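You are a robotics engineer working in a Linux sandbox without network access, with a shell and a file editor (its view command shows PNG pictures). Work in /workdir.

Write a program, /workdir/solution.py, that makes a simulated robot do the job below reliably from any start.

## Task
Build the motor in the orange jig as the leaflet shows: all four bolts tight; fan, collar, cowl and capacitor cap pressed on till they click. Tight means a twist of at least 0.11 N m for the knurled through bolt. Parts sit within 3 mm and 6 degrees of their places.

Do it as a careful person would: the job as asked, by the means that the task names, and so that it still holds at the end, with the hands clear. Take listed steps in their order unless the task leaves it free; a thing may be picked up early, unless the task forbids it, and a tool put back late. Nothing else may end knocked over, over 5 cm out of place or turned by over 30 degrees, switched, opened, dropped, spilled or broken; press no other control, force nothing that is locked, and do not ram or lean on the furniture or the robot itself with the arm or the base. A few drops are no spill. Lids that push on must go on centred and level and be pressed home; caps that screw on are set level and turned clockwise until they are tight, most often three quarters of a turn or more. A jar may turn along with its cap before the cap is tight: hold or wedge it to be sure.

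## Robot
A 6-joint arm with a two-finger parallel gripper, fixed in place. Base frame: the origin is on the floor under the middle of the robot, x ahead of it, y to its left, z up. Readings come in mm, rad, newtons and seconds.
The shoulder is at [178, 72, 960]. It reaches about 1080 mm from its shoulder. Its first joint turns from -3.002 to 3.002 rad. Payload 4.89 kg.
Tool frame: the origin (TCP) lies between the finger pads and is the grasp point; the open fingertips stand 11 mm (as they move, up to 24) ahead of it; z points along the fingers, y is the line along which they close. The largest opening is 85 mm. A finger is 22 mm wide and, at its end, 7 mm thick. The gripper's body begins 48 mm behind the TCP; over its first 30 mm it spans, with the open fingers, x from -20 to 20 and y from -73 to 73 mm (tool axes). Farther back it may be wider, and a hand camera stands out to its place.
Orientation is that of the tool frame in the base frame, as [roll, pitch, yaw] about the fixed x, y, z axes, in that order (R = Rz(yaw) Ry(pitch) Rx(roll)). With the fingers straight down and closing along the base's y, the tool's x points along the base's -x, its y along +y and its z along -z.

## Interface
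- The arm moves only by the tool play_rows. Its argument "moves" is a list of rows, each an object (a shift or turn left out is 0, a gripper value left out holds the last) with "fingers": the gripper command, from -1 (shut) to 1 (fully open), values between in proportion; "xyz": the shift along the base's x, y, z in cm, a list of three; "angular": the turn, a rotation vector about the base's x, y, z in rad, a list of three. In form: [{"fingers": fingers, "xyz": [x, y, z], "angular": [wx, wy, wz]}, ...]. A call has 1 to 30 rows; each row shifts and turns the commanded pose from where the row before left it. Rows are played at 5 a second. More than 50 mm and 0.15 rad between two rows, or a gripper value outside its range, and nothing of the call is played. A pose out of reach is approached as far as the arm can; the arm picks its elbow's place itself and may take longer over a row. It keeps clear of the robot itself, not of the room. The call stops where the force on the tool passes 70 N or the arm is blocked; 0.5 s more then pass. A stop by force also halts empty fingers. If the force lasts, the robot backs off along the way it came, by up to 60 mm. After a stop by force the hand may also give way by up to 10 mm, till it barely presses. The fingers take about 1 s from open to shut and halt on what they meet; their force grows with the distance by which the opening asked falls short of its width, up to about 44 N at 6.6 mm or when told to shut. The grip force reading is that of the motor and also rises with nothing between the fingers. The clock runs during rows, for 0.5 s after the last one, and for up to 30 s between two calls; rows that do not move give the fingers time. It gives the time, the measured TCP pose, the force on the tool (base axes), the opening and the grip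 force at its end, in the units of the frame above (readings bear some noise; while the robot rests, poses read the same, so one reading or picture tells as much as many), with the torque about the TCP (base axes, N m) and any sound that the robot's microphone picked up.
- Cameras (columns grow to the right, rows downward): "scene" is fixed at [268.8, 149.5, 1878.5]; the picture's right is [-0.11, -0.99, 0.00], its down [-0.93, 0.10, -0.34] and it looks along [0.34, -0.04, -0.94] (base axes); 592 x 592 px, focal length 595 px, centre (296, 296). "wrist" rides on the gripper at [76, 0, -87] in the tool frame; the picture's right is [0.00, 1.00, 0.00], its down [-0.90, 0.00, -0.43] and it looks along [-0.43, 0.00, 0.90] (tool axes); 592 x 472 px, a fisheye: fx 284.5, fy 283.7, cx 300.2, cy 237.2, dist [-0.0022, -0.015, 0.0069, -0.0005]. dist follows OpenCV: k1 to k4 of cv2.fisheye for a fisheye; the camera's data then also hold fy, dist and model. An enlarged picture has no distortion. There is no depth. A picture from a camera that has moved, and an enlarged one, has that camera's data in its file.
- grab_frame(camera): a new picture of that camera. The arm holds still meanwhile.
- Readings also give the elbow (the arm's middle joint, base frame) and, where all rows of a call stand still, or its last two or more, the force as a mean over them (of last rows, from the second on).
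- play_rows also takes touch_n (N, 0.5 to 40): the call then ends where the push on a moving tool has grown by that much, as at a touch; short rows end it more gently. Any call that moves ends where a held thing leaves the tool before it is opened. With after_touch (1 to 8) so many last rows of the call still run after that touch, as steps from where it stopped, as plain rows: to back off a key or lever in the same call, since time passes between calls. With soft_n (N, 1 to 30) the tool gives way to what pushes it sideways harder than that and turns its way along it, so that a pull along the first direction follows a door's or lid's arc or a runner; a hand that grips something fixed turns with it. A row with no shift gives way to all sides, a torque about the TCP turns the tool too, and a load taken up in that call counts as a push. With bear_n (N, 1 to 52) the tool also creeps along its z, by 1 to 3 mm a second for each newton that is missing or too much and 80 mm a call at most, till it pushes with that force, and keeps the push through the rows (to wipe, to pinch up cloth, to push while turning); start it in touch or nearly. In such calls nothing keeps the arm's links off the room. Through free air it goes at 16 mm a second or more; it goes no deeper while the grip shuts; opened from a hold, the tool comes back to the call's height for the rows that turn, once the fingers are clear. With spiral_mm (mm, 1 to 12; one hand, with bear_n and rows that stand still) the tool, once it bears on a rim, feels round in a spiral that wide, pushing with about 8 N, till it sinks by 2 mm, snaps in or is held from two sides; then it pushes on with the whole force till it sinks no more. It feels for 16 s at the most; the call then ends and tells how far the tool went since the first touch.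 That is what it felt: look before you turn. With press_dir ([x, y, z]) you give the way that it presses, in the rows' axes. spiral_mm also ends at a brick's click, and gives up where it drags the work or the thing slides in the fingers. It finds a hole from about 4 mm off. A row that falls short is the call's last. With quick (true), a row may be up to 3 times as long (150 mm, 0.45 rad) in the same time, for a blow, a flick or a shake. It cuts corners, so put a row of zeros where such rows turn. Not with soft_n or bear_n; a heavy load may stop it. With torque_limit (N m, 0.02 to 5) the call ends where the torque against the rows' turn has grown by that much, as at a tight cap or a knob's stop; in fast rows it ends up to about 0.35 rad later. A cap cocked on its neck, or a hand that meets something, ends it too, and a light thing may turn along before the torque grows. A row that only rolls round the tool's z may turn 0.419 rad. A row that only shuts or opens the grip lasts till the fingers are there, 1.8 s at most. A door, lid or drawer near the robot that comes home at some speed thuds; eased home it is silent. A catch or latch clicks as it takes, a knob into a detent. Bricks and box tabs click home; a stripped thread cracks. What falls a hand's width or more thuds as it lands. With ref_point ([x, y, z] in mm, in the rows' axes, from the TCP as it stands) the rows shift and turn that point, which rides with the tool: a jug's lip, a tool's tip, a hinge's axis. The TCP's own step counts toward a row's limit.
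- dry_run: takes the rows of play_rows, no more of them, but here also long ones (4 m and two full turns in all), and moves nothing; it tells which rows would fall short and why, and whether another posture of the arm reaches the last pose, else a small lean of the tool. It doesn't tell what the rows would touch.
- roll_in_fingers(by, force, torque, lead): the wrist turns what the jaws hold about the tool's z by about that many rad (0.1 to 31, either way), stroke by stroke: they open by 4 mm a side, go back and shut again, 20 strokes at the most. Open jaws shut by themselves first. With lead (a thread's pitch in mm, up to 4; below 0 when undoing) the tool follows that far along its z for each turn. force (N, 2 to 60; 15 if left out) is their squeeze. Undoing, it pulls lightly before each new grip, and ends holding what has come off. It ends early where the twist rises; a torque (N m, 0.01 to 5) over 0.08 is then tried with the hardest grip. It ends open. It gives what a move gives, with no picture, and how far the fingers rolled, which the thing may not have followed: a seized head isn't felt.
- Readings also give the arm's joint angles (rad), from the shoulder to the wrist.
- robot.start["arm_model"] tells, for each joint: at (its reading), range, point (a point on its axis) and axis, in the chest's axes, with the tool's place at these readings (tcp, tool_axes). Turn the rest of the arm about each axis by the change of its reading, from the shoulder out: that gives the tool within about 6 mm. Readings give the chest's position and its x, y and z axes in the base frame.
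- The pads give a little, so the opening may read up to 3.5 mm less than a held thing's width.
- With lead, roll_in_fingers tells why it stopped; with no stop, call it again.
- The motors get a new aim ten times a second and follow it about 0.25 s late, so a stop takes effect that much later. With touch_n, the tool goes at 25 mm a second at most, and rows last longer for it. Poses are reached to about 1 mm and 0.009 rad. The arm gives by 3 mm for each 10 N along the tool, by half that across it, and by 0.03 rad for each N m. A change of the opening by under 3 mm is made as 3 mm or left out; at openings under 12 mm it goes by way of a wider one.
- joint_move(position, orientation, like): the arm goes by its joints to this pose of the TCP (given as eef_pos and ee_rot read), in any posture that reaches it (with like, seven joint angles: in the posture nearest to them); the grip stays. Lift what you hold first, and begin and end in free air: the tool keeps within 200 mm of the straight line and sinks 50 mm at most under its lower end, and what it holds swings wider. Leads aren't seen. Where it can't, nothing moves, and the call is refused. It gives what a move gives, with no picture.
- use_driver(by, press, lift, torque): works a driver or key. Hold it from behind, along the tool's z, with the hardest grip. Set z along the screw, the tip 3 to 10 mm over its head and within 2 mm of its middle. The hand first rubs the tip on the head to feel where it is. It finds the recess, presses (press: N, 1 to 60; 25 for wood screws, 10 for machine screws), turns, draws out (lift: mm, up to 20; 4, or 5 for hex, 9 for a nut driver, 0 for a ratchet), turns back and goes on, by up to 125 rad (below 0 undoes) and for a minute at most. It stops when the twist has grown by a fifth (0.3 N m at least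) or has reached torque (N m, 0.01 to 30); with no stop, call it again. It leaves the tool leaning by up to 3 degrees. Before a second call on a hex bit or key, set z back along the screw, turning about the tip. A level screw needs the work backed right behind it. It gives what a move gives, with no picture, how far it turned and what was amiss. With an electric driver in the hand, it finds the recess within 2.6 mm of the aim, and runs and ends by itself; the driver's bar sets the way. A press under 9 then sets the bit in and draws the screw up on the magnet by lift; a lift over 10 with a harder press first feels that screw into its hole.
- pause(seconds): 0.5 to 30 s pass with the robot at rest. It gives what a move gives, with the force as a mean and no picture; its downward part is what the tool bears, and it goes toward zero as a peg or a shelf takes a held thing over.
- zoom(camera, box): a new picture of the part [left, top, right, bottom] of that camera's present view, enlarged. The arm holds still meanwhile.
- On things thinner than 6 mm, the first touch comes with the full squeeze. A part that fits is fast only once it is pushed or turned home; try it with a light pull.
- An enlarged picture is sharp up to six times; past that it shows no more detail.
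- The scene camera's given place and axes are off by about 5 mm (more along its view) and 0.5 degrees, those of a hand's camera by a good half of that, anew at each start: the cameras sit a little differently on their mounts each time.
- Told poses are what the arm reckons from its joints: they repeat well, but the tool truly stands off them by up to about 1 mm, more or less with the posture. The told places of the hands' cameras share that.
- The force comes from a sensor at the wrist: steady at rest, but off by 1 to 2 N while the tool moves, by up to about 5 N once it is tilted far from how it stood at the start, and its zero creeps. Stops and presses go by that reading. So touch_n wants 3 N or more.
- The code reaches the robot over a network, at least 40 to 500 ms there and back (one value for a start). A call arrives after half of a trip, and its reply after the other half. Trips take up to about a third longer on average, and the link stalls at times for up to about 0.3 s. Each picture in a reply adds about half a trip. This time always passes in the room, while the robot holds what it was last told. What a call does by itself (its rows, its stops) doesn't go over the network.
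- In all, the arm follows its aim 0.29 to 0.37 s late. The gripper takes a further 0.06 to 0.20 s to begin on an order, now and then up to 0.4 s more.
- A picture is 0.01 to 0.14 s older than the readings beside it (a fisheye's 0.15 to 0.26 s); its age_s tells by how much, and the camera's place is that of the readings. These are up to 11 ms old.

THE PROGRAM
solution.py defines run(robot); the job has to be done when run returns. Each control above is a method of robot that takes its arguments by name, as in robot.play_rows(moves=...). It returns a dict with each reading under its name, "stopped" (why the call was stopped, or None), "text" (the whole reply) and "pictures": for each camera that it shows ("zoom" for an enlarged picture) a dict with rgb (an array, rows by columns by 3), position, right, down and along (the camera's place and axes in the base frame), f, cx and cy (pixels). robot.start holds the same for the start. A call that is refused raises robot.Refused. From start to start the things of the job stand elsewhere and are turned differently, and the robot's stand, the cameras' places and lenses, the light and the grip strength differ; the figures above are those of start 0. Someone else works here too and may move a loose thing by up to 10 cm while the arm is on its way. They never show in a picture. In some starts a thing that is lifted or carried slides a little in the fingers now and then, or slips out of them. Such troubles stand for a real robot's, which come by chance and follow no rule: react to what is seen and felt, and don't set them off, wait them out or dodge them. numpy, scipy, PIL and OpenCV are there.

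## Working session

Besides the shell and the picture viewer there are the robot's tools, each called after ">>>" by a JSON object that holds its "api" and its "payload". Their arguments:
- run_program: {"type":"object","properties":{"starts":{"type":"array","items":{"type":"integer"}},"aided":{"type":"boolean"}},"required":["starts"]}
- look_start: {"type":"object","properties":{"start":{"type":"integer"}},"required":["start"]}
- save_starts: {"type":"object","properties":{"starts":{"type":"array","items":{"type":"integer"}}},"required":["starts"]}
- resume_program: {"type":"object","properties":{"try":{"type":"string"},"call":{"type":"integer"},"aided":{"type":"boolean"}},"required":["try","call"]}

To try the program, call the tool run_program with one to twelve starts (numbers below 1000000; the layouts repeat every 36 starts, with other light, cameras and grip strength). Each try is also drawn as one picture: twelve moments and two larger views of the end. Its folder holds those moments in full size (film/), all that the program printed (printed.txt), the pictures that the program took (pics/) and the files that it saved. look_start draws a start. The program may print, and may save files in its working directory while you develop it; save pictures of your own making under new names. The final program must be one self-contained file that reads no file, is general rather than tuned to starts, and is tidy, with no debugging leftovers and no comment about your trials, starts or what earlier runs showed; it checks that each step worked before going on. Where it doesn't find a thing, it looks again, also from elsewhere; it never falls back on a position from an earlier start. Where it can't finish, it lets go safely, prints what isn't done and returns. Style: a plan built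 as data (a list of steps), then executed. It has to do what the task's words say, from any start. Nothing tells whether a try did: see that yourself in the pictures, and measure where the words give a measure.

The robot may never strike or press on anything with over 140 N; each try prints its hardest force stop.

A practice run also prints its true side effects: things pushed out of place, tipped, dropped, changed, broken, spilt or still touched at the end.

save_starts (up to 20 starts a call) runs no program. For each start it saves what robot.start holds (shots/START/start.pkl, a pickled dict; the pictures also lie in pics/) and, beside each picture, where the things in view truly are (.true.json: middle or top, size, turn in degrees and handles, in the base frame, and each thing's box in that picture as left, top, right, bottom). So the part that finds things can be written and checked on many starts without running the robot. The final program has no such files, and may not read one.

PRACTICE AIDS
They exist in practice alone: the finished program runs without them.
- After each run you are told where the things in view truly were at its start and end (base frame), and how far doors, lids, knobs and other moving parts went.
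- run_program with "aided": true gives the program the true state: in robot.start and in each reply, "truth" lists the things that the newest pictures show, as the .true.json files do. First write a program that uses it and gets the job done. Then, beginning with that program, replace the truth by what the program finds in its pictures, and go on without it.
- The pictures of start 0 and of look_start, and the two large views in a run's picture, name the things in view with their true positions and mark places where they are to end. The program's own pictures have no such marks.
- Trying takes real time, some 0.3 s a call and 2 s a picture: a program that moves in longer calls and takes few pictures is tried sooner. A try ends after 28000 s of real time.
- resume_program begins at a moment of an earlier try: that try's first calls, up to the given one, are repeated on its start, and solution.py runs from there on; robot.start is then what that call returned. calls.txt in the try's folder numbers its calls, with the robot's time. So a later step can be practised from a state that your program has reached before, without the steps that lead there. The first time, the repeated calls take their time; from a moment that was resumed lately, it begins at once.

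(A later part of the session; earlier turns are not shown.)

```bash
cd /workdir && cat src/g_hands.py
```

```text
from f_eye import *  # dev

# ---------------------------------------------------------------- handling

# The pitches and offsets of grasps, the handiest first.
END_STYLES = [(0, 0), (0.25, 0), (-0.25, 0), (0, 4.5), (0, -4.5), (0.5, 0), (-0.5, 0), (0.25, 4), (-0.25, -4),
              (0.75, 0), (-0.75, 0)]
SIDE_STYLES = [(0.785, 0), (0.6, 0), (0.95, 0), (1.2, 0), (1.5, 0), (-1.2, 0), (-0.95, 0), (-0.7, 0)]
PRESS_FORCES = (13, 21, 29, 37, 45, 52)
TURNS = np.arange(24) * np.pi / 12


def alike(shape, at):
    """The poses in which the shape looks as it does in this one."""
    return [at @ upright([0, 0, 0], yaw) for yaw in (np.arange(0, 6.28, shape.period) if shape.period else TURNS)]


def likeliest(misses):
    """Where to try for a hole next, after these places were tried in vain."""
    aims = grid(4, 0.33)
    odds = np.exp(-np.linalg.norm(aims, axis=1))
    for miss in misses:
        odds *= 1 - 0.9 * np.exp(-(np.linalg.norm(aims - miss, axis=1) / 1.2) ** 2)
    return aims[odds.argmax()]


class Hands:
    """Takes, carries and sets down the things on the bench."""

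    def __init__(self, arm, eye, bench):
        self.arm, self.eye, self.bench = arm, eye, bench
        self.held = self.grasp = self.in_hand = self.home = self.gripped = None

    # -- moving

    def within_reach(self, tool):
        inward = -unit((tool[:3, 3] - self.arm.shoulder) * [1, 1, 0])
        return next((near for near in (shifted(tool, d * inward) for d in range(0, 300, 4)) if self.arm.reaches(near)), tool)

    def lowest(self, way, balls, gap):
        """For each pose of the way, the least height of the tool that leaves this gap."""
        swept, others = carried(balls, way), self.bench.others(self.held)
        low = gap - self.bench.headroom(swept)
        high = low + 384

        def free(lift):
            return self.bench.room(swept + lift[:, None, None] * [0, 0, 1, 0], others, gap) >= gap

        high = np.where(free(low), low, high)
        for _ in range(6):
            middle = (low + high) / 2
            clear = free(middle)
            low, high = np.where(clear, low, middle), np.where(clear, middle, high)
        return high + [step[2, 3] for step in way]

    def travel(self, goal, opening=None):
        """Goes to the goal clear of everything. A part is carried low, and round things rather than over them."""
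        arm = self.arm
        balls = hand_balls(max(arm.opening, opening or 0), tip_ahead(min(arm.opening, opening or FULL_OPENING)))
        across = (goal[:3, 3] - arm.place) * [1, 1, 0]
        swing = np.linalg.norm(turn_vector(goal[:3, :3] @ arm.tool[:3, :3].T))
        straight = arm.way(goal, int(max(np.linalg.norm(across) / 18, 6 * swing, 2)))
        if self.held is None:
            height = max(self.lowest(straight, balls, 20).max(), arm.place[2], goal[2, 3])
            route = [self.within_reach(shifted(step, (height - step[2, 3]) * UP)) for step in straight]
        else:
            hull = apply(self.in_hand, self.held.shape.hull())
            balls = np.vstack([balls, np.c_[hull, np.zeros(len(hull))]])
            bulges = np.linalg.norm(across) * np.array([0, 0.15, -0.15, 0.3, -0.3, 0.5, -0.5])
            route = min((self.carry_route(straight, balls, bulge * unit(np.cross(UP, across))) for bulge in bulges),
                        key=lambda option: option[0])[1]
        arm.follow([route[:1], route[1:], [goal]], step=25 if self.held else 45, opening=opening)

    def carry_route(self, straight, balls, bulge):
        """The way, bent sideways by the bulge and following the heights of the things below: (cost, poses)."""
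        way = [shifted(step, np.sin(s) * bulge) for step, s in zip(straight, np.linspace(0, np.pi, len(straight)))]
        least = self.lowest(way, balls, 14)
        apart = np.abs(np.subtract.outer(*[np.arange(len(way))] * 2))
        heights = (least - 45 * np.maximum(apart - 1, 0)).max(1)
        way = [shifted(step, (height - step[2, 3]) * UP) for step, height in zip(way, heights)]
        route = [self.within_reach(step) for step in way]
        places = np.array([step[:3, 3] for step in route])
        astray = np.linalg.norm(places - [step[:3, 3] for step in way], axis=1) + 50 * ~self.bench.spans(places, 50)
        lengths = np.linalg.norm(np.gradient(places[:, :2], axis=0), axis=1)
        return (lengths * (self.bench.headroom(carried(balls, route)) + 20 + 10 * astray)).sum(), route

    def rise(self, by):
        self.arm.follow([[self.within_reach(shifted(self.arm.tool, by * UP))]], step=15)

    # -- looking

    def look_at(self, thing, margin):
        reach = max(thing.shape.radius, thing.shape.height / 2)
        return self.eye.look(thing.middle, reach + margin, self.bench.screens(thing, self.held))

    def locate(self, thing, span, propped=FLAT):
        """Measures afresh where a resting thing is; tells whether it was found within the span."""
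        view, shape = self.look_at(thing, span + 6), thing.shape
        at, share = best_fit([view], shape, search([view], shape, [thing.at], span), FLAT)
        if propped and share < 0.8:
            raised = search([view], shape, [shifted(thing.at, z * UP) for z in range(-2, 16, 2)], span, keep=3)
            other, better = best_fit([view], shape, raised, PROPPED)
            if better > share + 0.1:
                at, share = other, better
        self.seen("locate", view, thing, at, share)  # dev
        thing.astray = share < (0.4 if shape.slender else 0.47)
        if not thing.astray:
            thing.at = at
        return not thing.astray

    def in_sight(self, thing):
        """Whether most of the thing can be seen from where the camera is."""
        eye, points = (self.arm.tool @ self.eye.mount)[:3, 3], thing.shape.edges[:, :3]
        screens = [(self.arm.tool, finger_solids(self.arm.opening)), *self.bench.screens(thing)]
        return screened(screens, apply(thing.at, points), eye).mean() < 0.4

    def check_hold(self, doubtful=False):
        """Measures afresh how the part sits in the fingers, in which it may have slid or turned. A picture tells
        little of how far off a slender part is, so short of doubt that is taken to slide downward only."""
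        thing, tool, shape = self.held, self.arm.tool, self.held.shape
        if abs(self.arm.opening - self.gripped) > 2.5:
            raise Trouble(f"the {thing.kind} has slipped in the fingers")
        earlier, thing.at = thing.at, tool @ self.in_hand
        view, axes = self.look_at(thing, 12), tool[:3, :3]
        at, share = fit([view], shape, thing.at, (0.3, 0.6, 0.15, 0.003, 0.002, 0.01), axes, (5, 3, 2))
        if share < 0.8:
            pads, best = apply(tool, [0, 0, tip_ahead(self.gripped) - 5]), share + 0.12
            lever = np.linalg.norm(apply(at, shape.edges[:, :3]) - pads, axis=1).max()
            guesses = [nudged(at, np.array([0, 0, 0, 0, tilt, 0]), pads, axes)
                       for tilt in np.linspace(-0.2, 0.2, 2 * int(0.13 * lever) + 3)]
            guesses += [at @ upright([0, 0, 0], twist) for twist in np.arange(-12, 13) * 0.03 if shape.period]
            if shape.slender and not doubtful and share > 0.35:
                ways, play = unit(UP + thing.at[:3, :3] @ earlier[2, :3])[None], 0.5
            else:
                ways, play = axes[:, [0, 2]].T, 2.0
            for guess in search([view], shape, guesses, 10, ways, keep=4):
                slid, better = fit([view], shape, guess, play * np.array([1, 1, 1, 0.008, 0.02, 0.02]), axes)
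                self.seen("hold-loose", view, thing, slid, better)  # dev
                if better - 0.5 * lean_of(inverse(thing.at) @ slid) > best:
                    at, share, best = slid, better, better
        self.seen("hold", view, thing, at, share)  # dev
        if share < min(0.25, 0.5 * view.edges_of(shape, at)[2]):
            raise Trouble(f"the {thing.kind} is not seen in the fingers")
        thing.at, self.in_hand = at, inverse(tool) @ at
        return view

    def drift(self, view, mark):
        """The shift by which a fixed thing seems off its place in this picture, from the arm's present posture."""
        view.screens = view.screens[:1] + self.bench.screens(mark)
        at, share = fit([view], mark.shape, mark.at, (1, 1, 0.2, 0.002, 0.002, 0.005), reaches=(6, 3, 2))
        self.seen("mark", view, mark, at, share)  # dev
        return at @ inverse(mark.at) if share > 0.5 else np.eye(4)

    # -- choosing a grasp

    def grasps(self, thing, pitch, aside):
        if thing.lying:
            return [Grasp(azimuth, pitch, *grip) for grip in SIDE_GRIPS[thing.kind] for azimuth in TURNS]
        width, height = END_GRIPS[thing.kind]
        height = height if self.bench.on_rest(thing) else max(height, HEADROOM + 0.3)
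        return [Grasp(azimuth, pitch, width, height, aside=aside) for azimuth in (TURNS[::12] if thing.kind == "stator" else TURNS)]

    def merit(self, grasp, at, others):
        """How good the grasp is with the part at this pose; below zero if it won't do."""
        tool = at @ grasp.hand
        if tilt_of(tool) > 1.2 or not self.arm.reaches(shifted(tool, 15 * UP)):
            return -1.0
        balls = carried(grasp.balls, [backed(tool, back) for back in (0, 15, 40, 80, 115)])
        gap = self.bench.room(balls, others, 6).min()
        if gap < 0.7 or self.bench.headroom(balls).min() < HEADROOM:
            return -1.0
        return gap + 9 - 3 * tilt_of(tool) - 0.2 * abs(grasp.aside) - 0.6 * abs(self.arm.roll(tool))

    def choose_grasp(self, thing, seats, release, others=None, suits=lambda grasp: True):
        """The best grasp that has room both where the part is and `release` over one of the seats, with that seat."""
        others, best = self.bench.others(thing) if others is None else others, (0, None, None)
        for style in SIDE_STYLES if thing.lying else END_STYLES:
            options = [(self.merit(grasp, thing.at, others), grasp) for grasp in self.grasps(thing, *style) if suits(grasp)]
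            for here, grasp in sorted(options, key=lambda option: -option[0])[:5 if thing.shape.period else 2]:
                if here > 0:
                    there = [self.merit(grasp, shifted(seat, release * UP), others) for seat in seats]
                    worth = here + max(there) - (4 if thing.lying and grasp.width < 10 else 0)
                    if max(there) > 0 and worth > best[0]:
                        best = worth, grasp, seats[np.argmax(there)]
            if best[0] > 24:
                break
        return best[1:]

    # -- taking and putting

    def standoff(self, thing, grasp):
        """How far back along its axis the tool is clear of the part."""
        tool = thing.at @ grasp.hand
        top = apply(thing.at, thing.shape.hull())[:, 2].max()
        return (top - carried(grasp.balls, [tool])[0, :, 2].min() + 8) / -tool[2, 2]

    def straddle(self, thing, grasp):
        """Brings the open fingers down on both sides of the part."""
        arm, back = self.arm, min(self.standoff(thing, grasp), 70)
        self.travel(self.within_reach(backed(thing.at @ grasp.hand, back + 45)), grasp.opening)
        if not self.locate(thing, 10):
            raise Trouble(f"the {thing.kind} is not where it was")
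        arm.move(self.within_reach(backed(thing.at @ grasp.hand, back)), step=25)
        if self.in_sight(thing) and not self.locate(thing, 3):
            raise Trouble(f"the {thing.kind} is not where it was")
        tool = thing.at @ grasp.hand
        snug = grasp.opening - grasp.width < 3
        for aside in (0, 0.6, -0.6, 0, 1.2, -1.2) if snug else (0, 0):
            start = shifted(backed(tool, back), aside * tool[:3, 1])
            arm.trim(start, 0.35 if snug else 0.7)
            touched = arm.feel((tool[2, 3] - arm.place[2]) / tool[2, 2] * tool[:3, 2], 7, 5)
            if not touched or arm.place[2] < tool[2, 3] + 2:
                return
            arm.move(start, step=10)
        thing.astray = True
        raise Trouble(f"the fingers met something beside the {thing.kind}")

    def take(self, thing, grasp):
        arm = self.arm
        self.straddle(thing, grasp)
        if thing.shape.height < 3 and not self.bench.on_rest(thing):
            arm.feel(-4 * UP, 3, 1)
        arm.set_opening(0)
        if abs(arm.opening - grasp.width + 1) > 3:
            arm.set_opening(grasp.opening)
            thing.astray = True
            raise Trouble(f"the fingers missed the {thing.kind}")
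        self.held, self.grasp, self.home, self.gripped, arm.loaded = thing, grasp, thing.at, arm.opening, True
        miss = inverse(arm.tool) @ thing.at @ grasp.hand
        self.in_hand = pose(miss[:3, 3] * [1, 0, 1], turn(turn_vector(miss[:3, :3]) * [0, 1, 0])) @ inverse(grasp.hand)
        self.rise(thing.socket + 14)
        self.check_hold()

    def over(self, seat, height):
        """The tool pose that holds the part this high over its seat."""
        return shifted(seat, height * UP) @ inverse(self.in_hand)

    def above(self, seat):
        """How high the held part is over its seat."""
        return (self.arm.tool @ self.in_hand)[2, 3] - seat[2, 3]

    def lower(self, seat, entry, release, mark=None):
        """Carries the part over its seat and lowers it to `release` or less, feeling for the way in below `entry`.
        `mark` is a thing that the seat belongs to and that is to be seen from there."""
        arm, misses = self.arm, []
        self.travel(self.over(seat, entry + 14))
        view = self.check_hold()
        if mark:
            seat = self.drift(view, mark) @ seat
        for attempt in range(14):
            start = shifted(self.over(seat, entry + 6), likeliest(misses))
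            arm.move(start, step=12)
            arm.trim(start)
            arm.feel(-(entry + 8.5) * UP, 8 if self.grasp.width > 39 else 6, 3)
            self.note("lowered", self.above(seat), (arm.tool @ self.in_hand - seat)[:2, 3], arm.force)  # dev
            if self.above(seat) > release and attempt % 3 == 0:
                self.check_hold(doubtful=attempt > 3)
            if self.above(seat) <= release:
                return
            misses.append((arm.tool @ self.in_hand - seat)[:3, 3] * [1, 1, 0])
            arm.shift((entry + 6 - self.above(seat)) * UP, 10)
        raise Trouble(f"the {self.held.kind} does not go in")

    def release(self):
        self.held, self.arm.loaded = None, False
        self.arm.set_opening(self.grasp.opening)

    def let_go(self, seat):
        thing = self.held
        self.release()
        thing.at = seat
        self.arm.follow([[self.within_reach(backed(self.arm.tool, min(self.standoff(thing, self.grasp), 70) + 25))]], step=15)

    def press(self, thing, seat):
        """Pushes on the part's top with the fingertips, harder and harder, until it clicks."""
        arm, others, clicks = self.arm, self.bench.others(thing), self.arm.clicks
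        grasp = max((Grasp(azimuth, 0, 2, thing.shape.height) for azimuth in TURNS),
                    key=lambda grasp: self.merit(grasp, seat, others))
        if self.merit(grasp, seat, others) < 0:
            raise Trouble(f"there is no room to press the {thing.kind}")
        start = backed(seat @ grasp.hand, 18)
        self.travel(start, grasp.opening)
        arm.trim(start)
        arm.feel(-21 * UP, 5, 3)
        self.note("touched", arm.place[2] - start[2, 3] + 18)  # dev
        for force in PRESS_FORCES:
            if arm.clicks > clicks or arm.place[2] > start[2, 3] - 10:
                break
            arm.play([row()] * 4, bear_n=force)
            self.note("pressed", force, arm.place[2] - start[2, 3] + 18, arm.force)  # dev
        arm.shift(20 * UP, 10)
        self.rise(25)

    def put_back(self):
        """Sets the held part down where it came from; failing that, on an open place, by feel alone."""
        arm, thing = self.arm, self.held
        self.rise(20)
        try:
            self.lower(self.home, thing.socket + 30, max(thing.socket - 15, 0) or 45)
        except Dropped:
            raise
        except Trouble:
            at = arm.tool @ self.in_hand
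            lowest = apply(at, thing.shape.hull())[:, 2].min()
            spot = self.bench.open_spots(thing, arm.shoulder)[0]
            self.travel(shifted(arm.tool, spot - [at[0, 3], at[1, 3], lowest - 50]))
            arm.feel(-70 * UP, 6, 4)
        self.let_go(arm.tool @ self.in_hand)

    def withdraw(self):
        """After a trouble: puts back what is still held, and lifts the hand clear."""
        arm, thing = self.arm, self.held
        if thing:
            arm.rest(1.0)
            thing.at, thing.astray = arm.tool @ self.in_hand, True
            if arm.opening > max(self.gripped - 6, 4):
                self.put_back()
            else:
                self.release()
        self.rise(max(self.bench.table + 200 - arm.place[2], 30))
```

```bash
cd /workdir && cat src/a_arm.py src/b_shapes.py
```

```text
from dataclasses import dataclass

import cv2
import numpy as np
from scipy.optimize import least_squares
from scipy.spatial.transform import Rotation

# ---------------------------------------------------------------- poses
# Lengths are in mm and angles in rad. A pose is a 4 x 4 matrix in the base frame.

UP = np.array([0.0, 0.0, 1.0])
FINGERS_DOWN = np.diag([-1.0, 1.0, -1.0])


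class Trouble(Exception):
    """A step did not work out."""


class Dropped(Trouble):
    """What the fingers held has left them."""


def unit(v):
    return v / np.maximum(np.linalg.norm(v, axis=-1, keepdims=True), 1e-9)


def wrap(angle, period=2 * np.pi):
    return (angle + period / 2) % period - period / 2


def level(angle):
    """The horizontal unit vector with this bearing."""
    return np.array([np.cos(angle), np.sin(angle), 0.0])


def turn(vector):
    return Rotation.from_rotvec(vector).as_matrix()


def turn_vector(matrix):
    return Rotation.from_matrix(matrix).as_rotvec()


def pose(place=(0, 0, 0), axes=np.eye(3)):
    result = np.eye(4)
    result[:3, :3], result[:3, 3] = axes, place
    return result


def upright(place, yaw=0.0):
    return pose(place, turn(yaw * UP))


def shifted(start, by):
    return pose(start[:3, 3] + by, start[:3, :3])


def apply(frame, points):
    return np.asarray(points, float) @ frame[:3, :3].T + frame[:3, 3]


def inverse(frame):
    return pose(-frame[:3, :3].T @ frame[:3, 3], frame[:3, :3].T)


def yaw_and_lean(axes):
    """Splits a turn into one about the vertical and the lean (a rotation vector) before it."""
    yaw = np.arctan2(axes[1, 0] - axes[0, 1], axes[0, 0] + axes[1, 1])
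    return yaw, turn_vector(turn(-yaw * UP) @ axes)


def yaw_of(frame):
    return yaw_and_lean(frame[:3, :3])[0]


def lean_of(frame):
    return np.arccos(np.clip(frame[2, 2], -1, 1))


def hand_axes(heading, tilt=0.0):
    """Fingers down with the camera looking along the heading; a tilt swings the fingers that way."""
    return turn(heading * UP) @ turn([0, -tilt, 0]) @ FINGERS_DOWN


def heading_of(tool):
    return yaw_and_lean(tool[:3, :3] @ FINGERS_DOWN)[0]


# ---------------------------------------------------------------- the arm

WRIST_BACK, WRIST_LINK, WRIST_ASIDE, ARM_REACH = 242.0, 100.0, 127.0, 805.0
MAX_ROLL = 2.85
FULL_OPENING = 85.0


def tip_ahead(opening):
    """How far the fingertips stand ahead of the TCP."""
    return np.interp(opening, [0, 12, 25, 42, 53, 64, 75, 85], [24, 24.2, 23.9, 22.3, 20.4, 17.8, 14.6, 11])


def finger_command(opening):
    return float(np.clip(2 * opening / FULL_OPENING - 1, -1, 1))


class Arm:
    """The robot's controls, with the newest readings."""

    def __init__(self, robot):
        self.robot = robot
        self.shoulder = np.array(robot.start["arm_model"]["point"][0]) + robot.start["chest position"]
        self.clicks, self.loaded = 0, False
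        self.note(robot.start)

    def note(self, reply):
        self.reply = reply
        self.tool = pose(reply["eef_pos"], Rotation.from_euler("xyz", reply["ee_rot"]).as_matrix())
        self.force = np.array(reply["wrist_force"], float)
        self.opening = reply["width"]
        heard = reply.get("heard", "")
        self.clicks += ("snap" in heard or "click" in heard) - ("pop" in heard)
        return reply

    @property
    def place(self):
        return self.tool[:3, 3]

    def play(self, rows, **options):
        """Plays the rows; returns why they were stopped, or None."""
        for first in range(0, len(rows), 30):
            reply = self.note(self.robot.play_rows(moves=rows[first:first + 30], **options))
            if self.loaded and "left the tool" in (reply["stopped"] or ""):
                raise Dropped("a part slipped out of the fingers")
            if reply["stopped"]:
                return reply["stopped"]
        return None

    def rest(self, seconds=0.5):
        self.note(self.robot.pause(seconds=seconds))

    def set_opening(self, opening):
        self.play([{"fingers": finger_command(opening)}])

    def wrist(self, tool):
        """The two wrist joints' centres and the axis of the arm's plane for a tool pose."""
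        outer = tool[:3, 3] - WRIST_BACK * tool[:3, 2]
        x, y, _ = outer - self.shoulder
        bearing = np.arctan2(y, x) - np.arcsin(min(WRIST_ASIDE / np.hypot(x, y), 1))
        aside = level(bearing + np.pi / 2)
        return outer, outer - WRIST_LINK * unit(np.cross(tool[:3, 2], aside)), aside

    def roll(self, tool):
        """The last joint's angle for a tool pose."""
        outer, inner, aside = self.wrist(tool)
        ahead = unit(outer - inner)
        return np.arctan2(ahead @ tool[:3, 1], -ahead @ tool[:3, 0])

    def reaches(self, tool):
        _, inner, aside = self.wrist(tool)
        stretch = np.linalg.norm(inner - WRIST_ASIDE * aside - self.shoulder)
        return 200 < stretch < ARM_REACH and abs(self.roll(tool)) < MAX_ROLL

    def way(self, goal, count, start=None):
        """Poses from the start to the goal, turning the way round that the last joint allows."""
        start = self.tool if start is None else start
        (h0, lean0), (h1, lean1) = (yaw_and_lean(t[:3, :3] @ FINGERS_DOWN) for t in (start, goal))
        b0, b1 = (np.arctan2(t[1, 3], t[0, 3]) for t in (start, goal))
        swing = self.roll(start) - self.roll(goal) + b1 - b0
        swing += wrap(h1 - h0 - swing)
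        return [pose(start[:3, 3] * (1 - s) + goal[:3, 3] * s,
                     turn((h0 + s * swing) * UP) @ turn(lean0 * (1 - s) + lean1 * s) @ FINGERS_DOWN)
                for s in np.linspace(0, 1, count + 1)]

    @staticmethod
    def rows_through(poses, step, swing):
        """Rows that lead through these poses, evenly paced."""
        spins = [turn_vector(b[:3, :3] @ a[:3, :3].T) for a, b in zip(poses, poses[1:])]
        shifts = [b[:3, 3] - a[:3, 3] for a, b in zip(poses, poses[1:])]
        costs = [max(np.linalg.norm(d) / step, np.linalg.norm(w) / swing, 1e-6) for d, w in zip(shifts, spins)]
        marks = np.r_[0, np.cumsum(costs)]
        rows, last = [], poses[0]
        for mark in np.linspace(0, marks[-1], int(np.ceil(marks[-1])) + 1)[1:]:
            k = min(np.searchsorted(marks, mark, "right") - 1, len(costs) - 1)
            s = (mark - marks[k]) / costs[k]
            here = pose(poses[k][:3, 3] + s * shifts[k], turn(s * spins[k]) @ poses[k][:3, :3])
            rows.append(row(here[:3, 3] - last[:3, 3], turn_vector(here[:3, :3] @ last[:3, :3].T)))
            last = here
        return rows

    def follow(self, legs, step=40.0, swing=0.14, opening=None):
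        """Moves through free air along each list of poses, and comes to rest after each."""
        rows, last = [], self.tool
        for leg in legs:
            rows += self.rows_through([last, *leg], step, swing) + [row()]
            last = leg[-1]
        if opening is not None:
            rows[0]["fingers"] = finger_command(opening)
        stopped = self.play(rows)
        if stopped:
            raise Trouble("the arm was stopped on its way: " + stopped)

    def move(self, goal, **pace):
        self.follow([self.way(goal, 12)[1:]], **pace)

    def trim(self, goal, within=0.55):
        """Closes the last millimetre sideways. The arm skips smaller steps, so it swings out and back."""
        for _ in range(3):
            miss = (goal[:3, 3] - self.place) * [1, 1, 0]
            if np.linalg.norm(miss) < within:
                return
            self.play([row(miss + 1.5 * unit(miss)), row(-1.5 * unit(miss)), row()])

    def feel(self, by, force=4.0, step=3.0, **options):
        """Shifts the tool in a straight line; returns whether a touch ended that early."""
        count = max(1, int(np.ceil(np.linalg.norm(by) / step)))
        return self.play([row(np.asarray(by) / count)] * count, touch_n=force, **options) is not None

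    def shift(self, by, step=20.0):
        count = max(1, int(np.ceil(np.linalg.norm(by) / step)))
        return self.play([row(np.asarray(by) / count)] * count)


def row(shift=(0, 0, 0), spin=(0, 0, 0)):
    return {"xyz": [float(v) / 10 for v in shift], "angular": [float(v) for v in spin]}
from a_arm import *  # dev

# ---------------------------------------------------------------- the things' shapes
# Each has its origin under the middle of its foot, with z along its axis.


def ring(z, radius, centre=(0, 0), arc=(0, 2 * np.pi), least=5):
    """Points and directions along a circular edge."""
    count = int(np.clip((arc[1] - arc[0]) * radius / 1.5, least, 36 * (arc[1] - arc[0]) / (2 * np.pi) + 1))
    a = arc[0] + (np.arange(count) + 0.5) / count * (arc[1] - arc[0])
    return np.stack([centre[0] + radius * np.cos(a), centre[1] + radius * np.sin(a), z + 0 * a,
                     -np.sin(a), np.cos(a), 0 * a], 1)


def line(start, end, count=10):
    start, end = np.array(start, float), np.array(end, float)
    return np.c_[np.linspace(start, end, count), np.tile(unit(end - start), (count, 1))]


def fourfold(*edges):
    edges = np.vstack(edges)
    return np.vstack([np.c_[edges[:, :3] @ r.T, edges[:, 3:] @ r.T]
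                      for r in (turn(k * np.pi / 2 * UP) for k in range(4))])


def square(z, half, straight):
    return fourfold(line((half, -straight, z), (half, straight, z), 12))


def block(z0, z1, half_x, half_y, centre=(0, 0), corner=0.0):
    return [*centre, half_x, half_y, corner, z0, z1]


def drum(z0, z1, radius, centre=(0, 0)):
    return block(z0, z1, radius, radius, centre, radius)


def distance_to(solids, points):
    """Signed distance from points to the nearest of these blocks and drums."""
    nearest = np.full(points.shape[:-1], np.inf)
    x, y, z = points[..., 0], points[..., 1], points[..., 2]
    for cx, cy, half_x, half_y, corner, z0, z1 in solids:
        dx, dy = np.abs(x - cx) - half_x + corner, np.abs(y - cy) - half_y + corner
        side = np.hypot(np.maximum(dx, 0), np.maximum(dy, 0)) + np.minimum(np.maximum(dx, dy), 0) - corner
        high = np.maximum(z0 - z, z - z1)
        nearest = np.minimum(nearest, np.hypot(np.maximum(side, 0), np.maximum(high, 0))
                             + np.minimum(np.maximum(side, high), 0))
    return nearest


class Shape:
    """edges: what a camera sees of it; solids: the room it takes; colours (z, radius from, to, colour): rings
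    round its axis; flanks (radius, z0, z1): round sides seen in outline; period: the turn after which it looks
    the same (0 if it is round); toppled (z, radius, slope, colours): its thickest place, the slope of its axis
    and the colours round that place when it lies on its side."""

    def __init__(self, edges, solids, colours, flanks=(), period=0.0, toppled=None):
        self.edges, self.solids, self.flanks = np.vstack(edges), np.array(solids, float), flanks
        self.colours, self.period, self.toppled = colours, period, toppled
        self.height = self.solids[:, 6].max()
        self.radius = max(np.hypot(abs(s[0]) + s[2] - s[4], abs(s[1]) + s[3] - s[4]) + s[4] for s in self.solids)
        self.slender = self.height > 6 * self.radius

    def outline(self, eye):
        """The edges that are seen from this point of the shape's own frame."""
        edges = [self.edges]
        for radius, z0, z1 in self.flanks:
            spread = np.arccos(min(radius / max(np.hypot(eye[0], eye[1]), 1e-6), 1))
            if np.hypot(eye[0], eye[1]) > 0.2 * abs(eye[2] - z1) and spread > 0.5:
                for side in (-spread, spread):
                    foot = radius * level(np.arctan2(eye[1], eye[0]) + side)
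                    edges.append(line(foot + z0 * UP, foot + z1 * UP, int(np.clip((z1 - z0) / 2.5, 4, 16))))
        edges = np.vstack(edges)
        return edges[~hidden(self.solids, edges[:, :3], eye)]

    def hull(self):
        """Points on its surface."""
        points = []
        for cx, cy, half_x, half_y, corner, z0, z1 in self.solids:
            a = np.arange(8) * np.pi / 4 + np.pi / 8
            x = cx + np.sign(np.cos(a)) * (half_x - corner) + corner * np.cos(a)
            y = cy + np.sign(np.sin(a)) * (half_y - corner) + corner * np.sin(a)
            rim = np.c_[x, y]
            rim = np.vstack([rim, (rim + np.roll(rim, 1, 0)) / 2]) if half_x > 25 else rim
            points += [np.c_[rim, np.full(len(rim), z)] for z in np.linspace(z0, z1, int((z1 - z0) / 25) + 2)]
        return np.vstack(points)


def hidden(solids, points, eye):
    """Whether the solids stand between each point and the eye."""
    solids, rays = np.asarray(solids, float), unit(eye - points)
    low = np.r_[(solids[:, :2] - solids[:, 2:4]).min(0), solids[:, 5].min()]
    high = np.r_[(solids[:, :2] + solids[:, 2:4]).max(0), solids[:, 6].max()]
    crossings = np.sort([(corner - points) / (rays + 1e-9) for corner in (low, high)], 0)
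    gone = np.maximum(crossings[0].max(1), 0) + 1.2
    leaves = np.minimum(crossings[1].min(1), np.linalg.norm(eye - points, axis=1))
    blocked = np.zeros(len(points), bool)
    for _ in range(14):
        going = np.flatnonzero((gone < leaves) & ~blocked)
        if not len(going):
            break
        room = distance_to(solids, points[going] + gone[going, None] * rays[going])
        blocked[going] = room < -0.15
        gone[going] += np.maximum(room, 0) + 1.5
    return blocked


QUARTER = np.pi / 2
BOLT_HOLES = [(33, 33), (-33, 33), (-33, -33), (33, -33)]
CUP = (63.0, 0.0)
RACK_SLOTS = [(54.0 + 32 * k, 0.0) for k in range(4)]

SHAPES = {
    "jig": Shape(
        [square(6, 64, 48), fourfold(*(line((x, s * 28, 41), (x, s * 40, 41), 4) for x in (45.5, 50) for s in (-1, 1)))],
        [block(0, 6, 64, 64, corner=4)]
        + [solid for i in (-1, 1) for j in (-1, 1) for solid in (
            block(0, 34, 12, 12, (38 * i, 38 * j)), drum(0, 10, 5, (58 * i, 58 * j)),
            block(0, 41, 3.8, 8, (46.2 * i, 34 * j)), block(0, 41, 8, 3.8, (34 * i, 46.2 * j)))],
        [(6, 30, 60, "orange"), (6, 88, 100, "not orange")], period=QUARTER),
    "rack": Shape(
        [ring(52, 5.4), square(52, 20, 17), *(line((25, y, 40), (160, y, 40), 36) for y in (-20, 20))],
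        [block(0, 52, 20, 20), block(0, 40, 94, 20, (74, 0)), block(0, 6, 114, 10, (74, 0))],
        [(52, 0, 4, "dark"), (52, 7, 18, "wood")], period=2 * np.pi),
    "rest": Shape(
        [line((-18, y, 3), (18, y, 3)) for y in (-25, 25)] + [line((x, -23, 3), (x, 23, 3)) for x in (-20, 20)]
        + [line((s * 13.5, y, 14), (s * 17, y, 14), 3) for y in (-5, 5) for s in (-1, 1)],
        [block(0, 3, 20, 25), block(0, 14, 18, 5)], [(3, 13, 20, "wood"), (3, 33, 38, "not wood")], period=np.pi),
    "leaflet": Shape(
        [line((0, -200, 0), (0, 200, 0), 30), line((163, -200, 260), (163, 200, 260), 30)]
        + [line((8, y, 13), (155, y, 247), 20) for y in (-210, 210)],
        [block(0, 26 * (k + 1), 163 - 16.3 * k, 210, (163, 0)) for k in range(10)], [], period=2 * np.pi),
    "front shield": Shape(
        [square(8, 42, 34), fourfold(ring(8, 2.8, (33, 33))), ring(18, 20), ring(18, 16.8), ring(13, 7)],
        [block(0, 8, 42, 42, corner=6), drum(0, 13, 20)] + [drum(0, 14, 2, 38 * level(k * QUARTER)[:2]) for k in range(4)],
        [(8, 24, 39, "pale"), (13, 0, 4, "not pale"), (8, 58, 66, "not pale")], period=QUARTER),
    "rear shield": Shape(
        [square(3.2, 46, 37), square(8, 42, 34), fourfold(ring(8, 3, (33, 33)), ring(8, 2.4, (38, 0))),
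         ring(20, 5.95), ring(20, 19)],
        [block(0, 3.2, 46, 46, corner=7), block(0, 8, 42, 42, corner=6), drum(0, 20, 20)],
        [(8, 24, 39, "pale"), (20, 8, 17, "pale"), (20, 0, 4, "not pale"), (8, 62, 70, "not pale")], period=QUARTER),
    "stator": Shape(
        [square(68, 42, 34), fourfold(ring(68, 3, (33, 33))), ring(68, 34), ring(34, 15.5, CUP), ring(34, 14.3, CUP)],
        [block(0, 68, 42, 42, corner=6), drum(0, 34, 15.5, CUP), block(0, 53, 7, 22, (-49, 0))]
        + [drum(0, 74, 2, 38 * level(k * QUARTER)[:2]) for k in range(4)],
        [(68, 35, 41, "teal"), (66, 0, 30, "not teal")], period=2 * np.pi),
    "cowl": Shape(
        [square(37.5, 45.5, 34), ring(56.5, 18),
         fourfold(*(ring(37.5, r, arc=(0.22, QUARTER - 0.22)) for r in (29.5, 32.8, 36, 39.3)))],
        [block(0, 37.5, 45.5, 45.5, corner=10), drum(0, 57.5, 18)],
        [(57.5, 0, 16, "teal"), (37.5, 40, 45, "teal"), (37.5, 62, 70, "not teal")], period=QUARTER),
    "fan": Shape(
        [ring(21.8, 4.1), ring(21.8, 10.05), ring(1.8, 34.05)], [drum(0, 1.8, 34), drum(0, 21.8, 10)],
        [(4, 14, 32, "pale"), (2, 37, 43, "not pale"), (21.8, 0, 3, "not pale")]),
    "rotor": Shape(
        [ring(z, r) for z, r in ((1.2, 3.7), (2.7, 4.7), (51, 17.3), (54, 20.3), (84.9, 20.4), (88, 17.4), (88, 4.7),
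                                 (125.7, 4.6), (155.6, 3.95), (157.7, 2.65))],
        [drum(2.7, 125.7, 4.7), drum(54, 84.9, 20.3), drum(51, 88, 17.3), drum(1.2, 155.6, 3.8), drum(0, 157.7, 2.6)],
        [], [(4.75, 4, 48), (20.3, 55, 84), (4.7, 90, 123), (3.85, 128, 154)],
        toppled=(69, 20.4, 0.0, [(24, 0, 16, "grey"), (24, 31, 38, "not grey")])),
    "bearing": Shape(
        [ring(9, r) for r in (5.9, 7.62, 11.76, 14.2)], [drum(0, 9, 15)],
        [(9, 8.4, 11, "red"), (9, 12.6, 14.2, "not red"), (9, 0, 6.6, "not red")]),
    "washer": Shape(
        [ring(2, 5.3), ring(2, 12), ring(0, 12)], [drum(0, 2, 12)],
        [(2, 6.1, 7.4, "red"), (2, 8, 11, "red"), (2, 14, 17, "not red"), (2, 0, 3, "not red")]),
    "sleeve": Shape(
        [ring(19, 5.9), ring(19, 8.02), ring(0, 8)], [drum(0, 19, 8)],
        [(19, 6, 7.8, "brass"), (19, 0, 4, "dark"), (19, 14, 18, "not brass")], [(8, 2, 17)],
        toppled=(9.5, 8, 0.0, [(8, 0, 7, "brass"), (8, 15, 19, "not brass")])),
    "collar": Shape(
        [ring(9, 4.92), ring(9, 8.52), ring(8.2, 4.1), ring(0, 8.5)], [drum(0, 9, 8.5)],
        [(9, 5, 7.8, "black"), (9, 0, 3.5, "dark"), (5, 12, 16, "not grey")], [(8.5, 1.5, 7.5)]),
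    "cap": Shape(
        [ring(14.3, 12), ring(12.8, 13.5), ring(0, 13.5)], [drum(0, 12.8, 13.5), drum(0, 14.3, 12)],
        [(14.3, 0, 11, "black"), (7, 18, 22, "not grey")], [(13.5, 2, 11)]),
    "capacitor": Shape(
        [ring(55, 9.2), ring(53.5, 10.6), ring(48, 12.5), ring(42, 12.5), ring(34, 12.5), ring(0, 12.5)],
        [drum(0, 48, 12.5), drum(0, 53.5, 10.6), drum(0, 55, 9.2)],
        [(55, 0, 8, "grey"), (55, 19, 23, "not grey")], [(12.5, 4, 46)],
        toppled=(24, 12.5, 0.0, [(12.5, 0, 9, "grey"), (12.5, 34, 40, "not grey")])),
    "bolt": Shape(
        [ring(93.1, 6.57), ring(92.1, 7.32), ring(80.8, 7.37), ring(14.2, 2.4, least=36), ring(0, 2.45, least=36)],
        [drum(0, 81, 2.3), drum(80.8, 92.1, 7.35), drum(80.8, 93.1, 6.55)],
        [(93.1, 0, 5.5, "grey")], [(2.45, 2, 13), (2.23, 16, 76), (7.45, 82, 91)],
        toppled=(86.5, 7.8, 0.062, [(8, 0, 5.5, "grey"), (8, 13, 17, "not grey")])),
}
```

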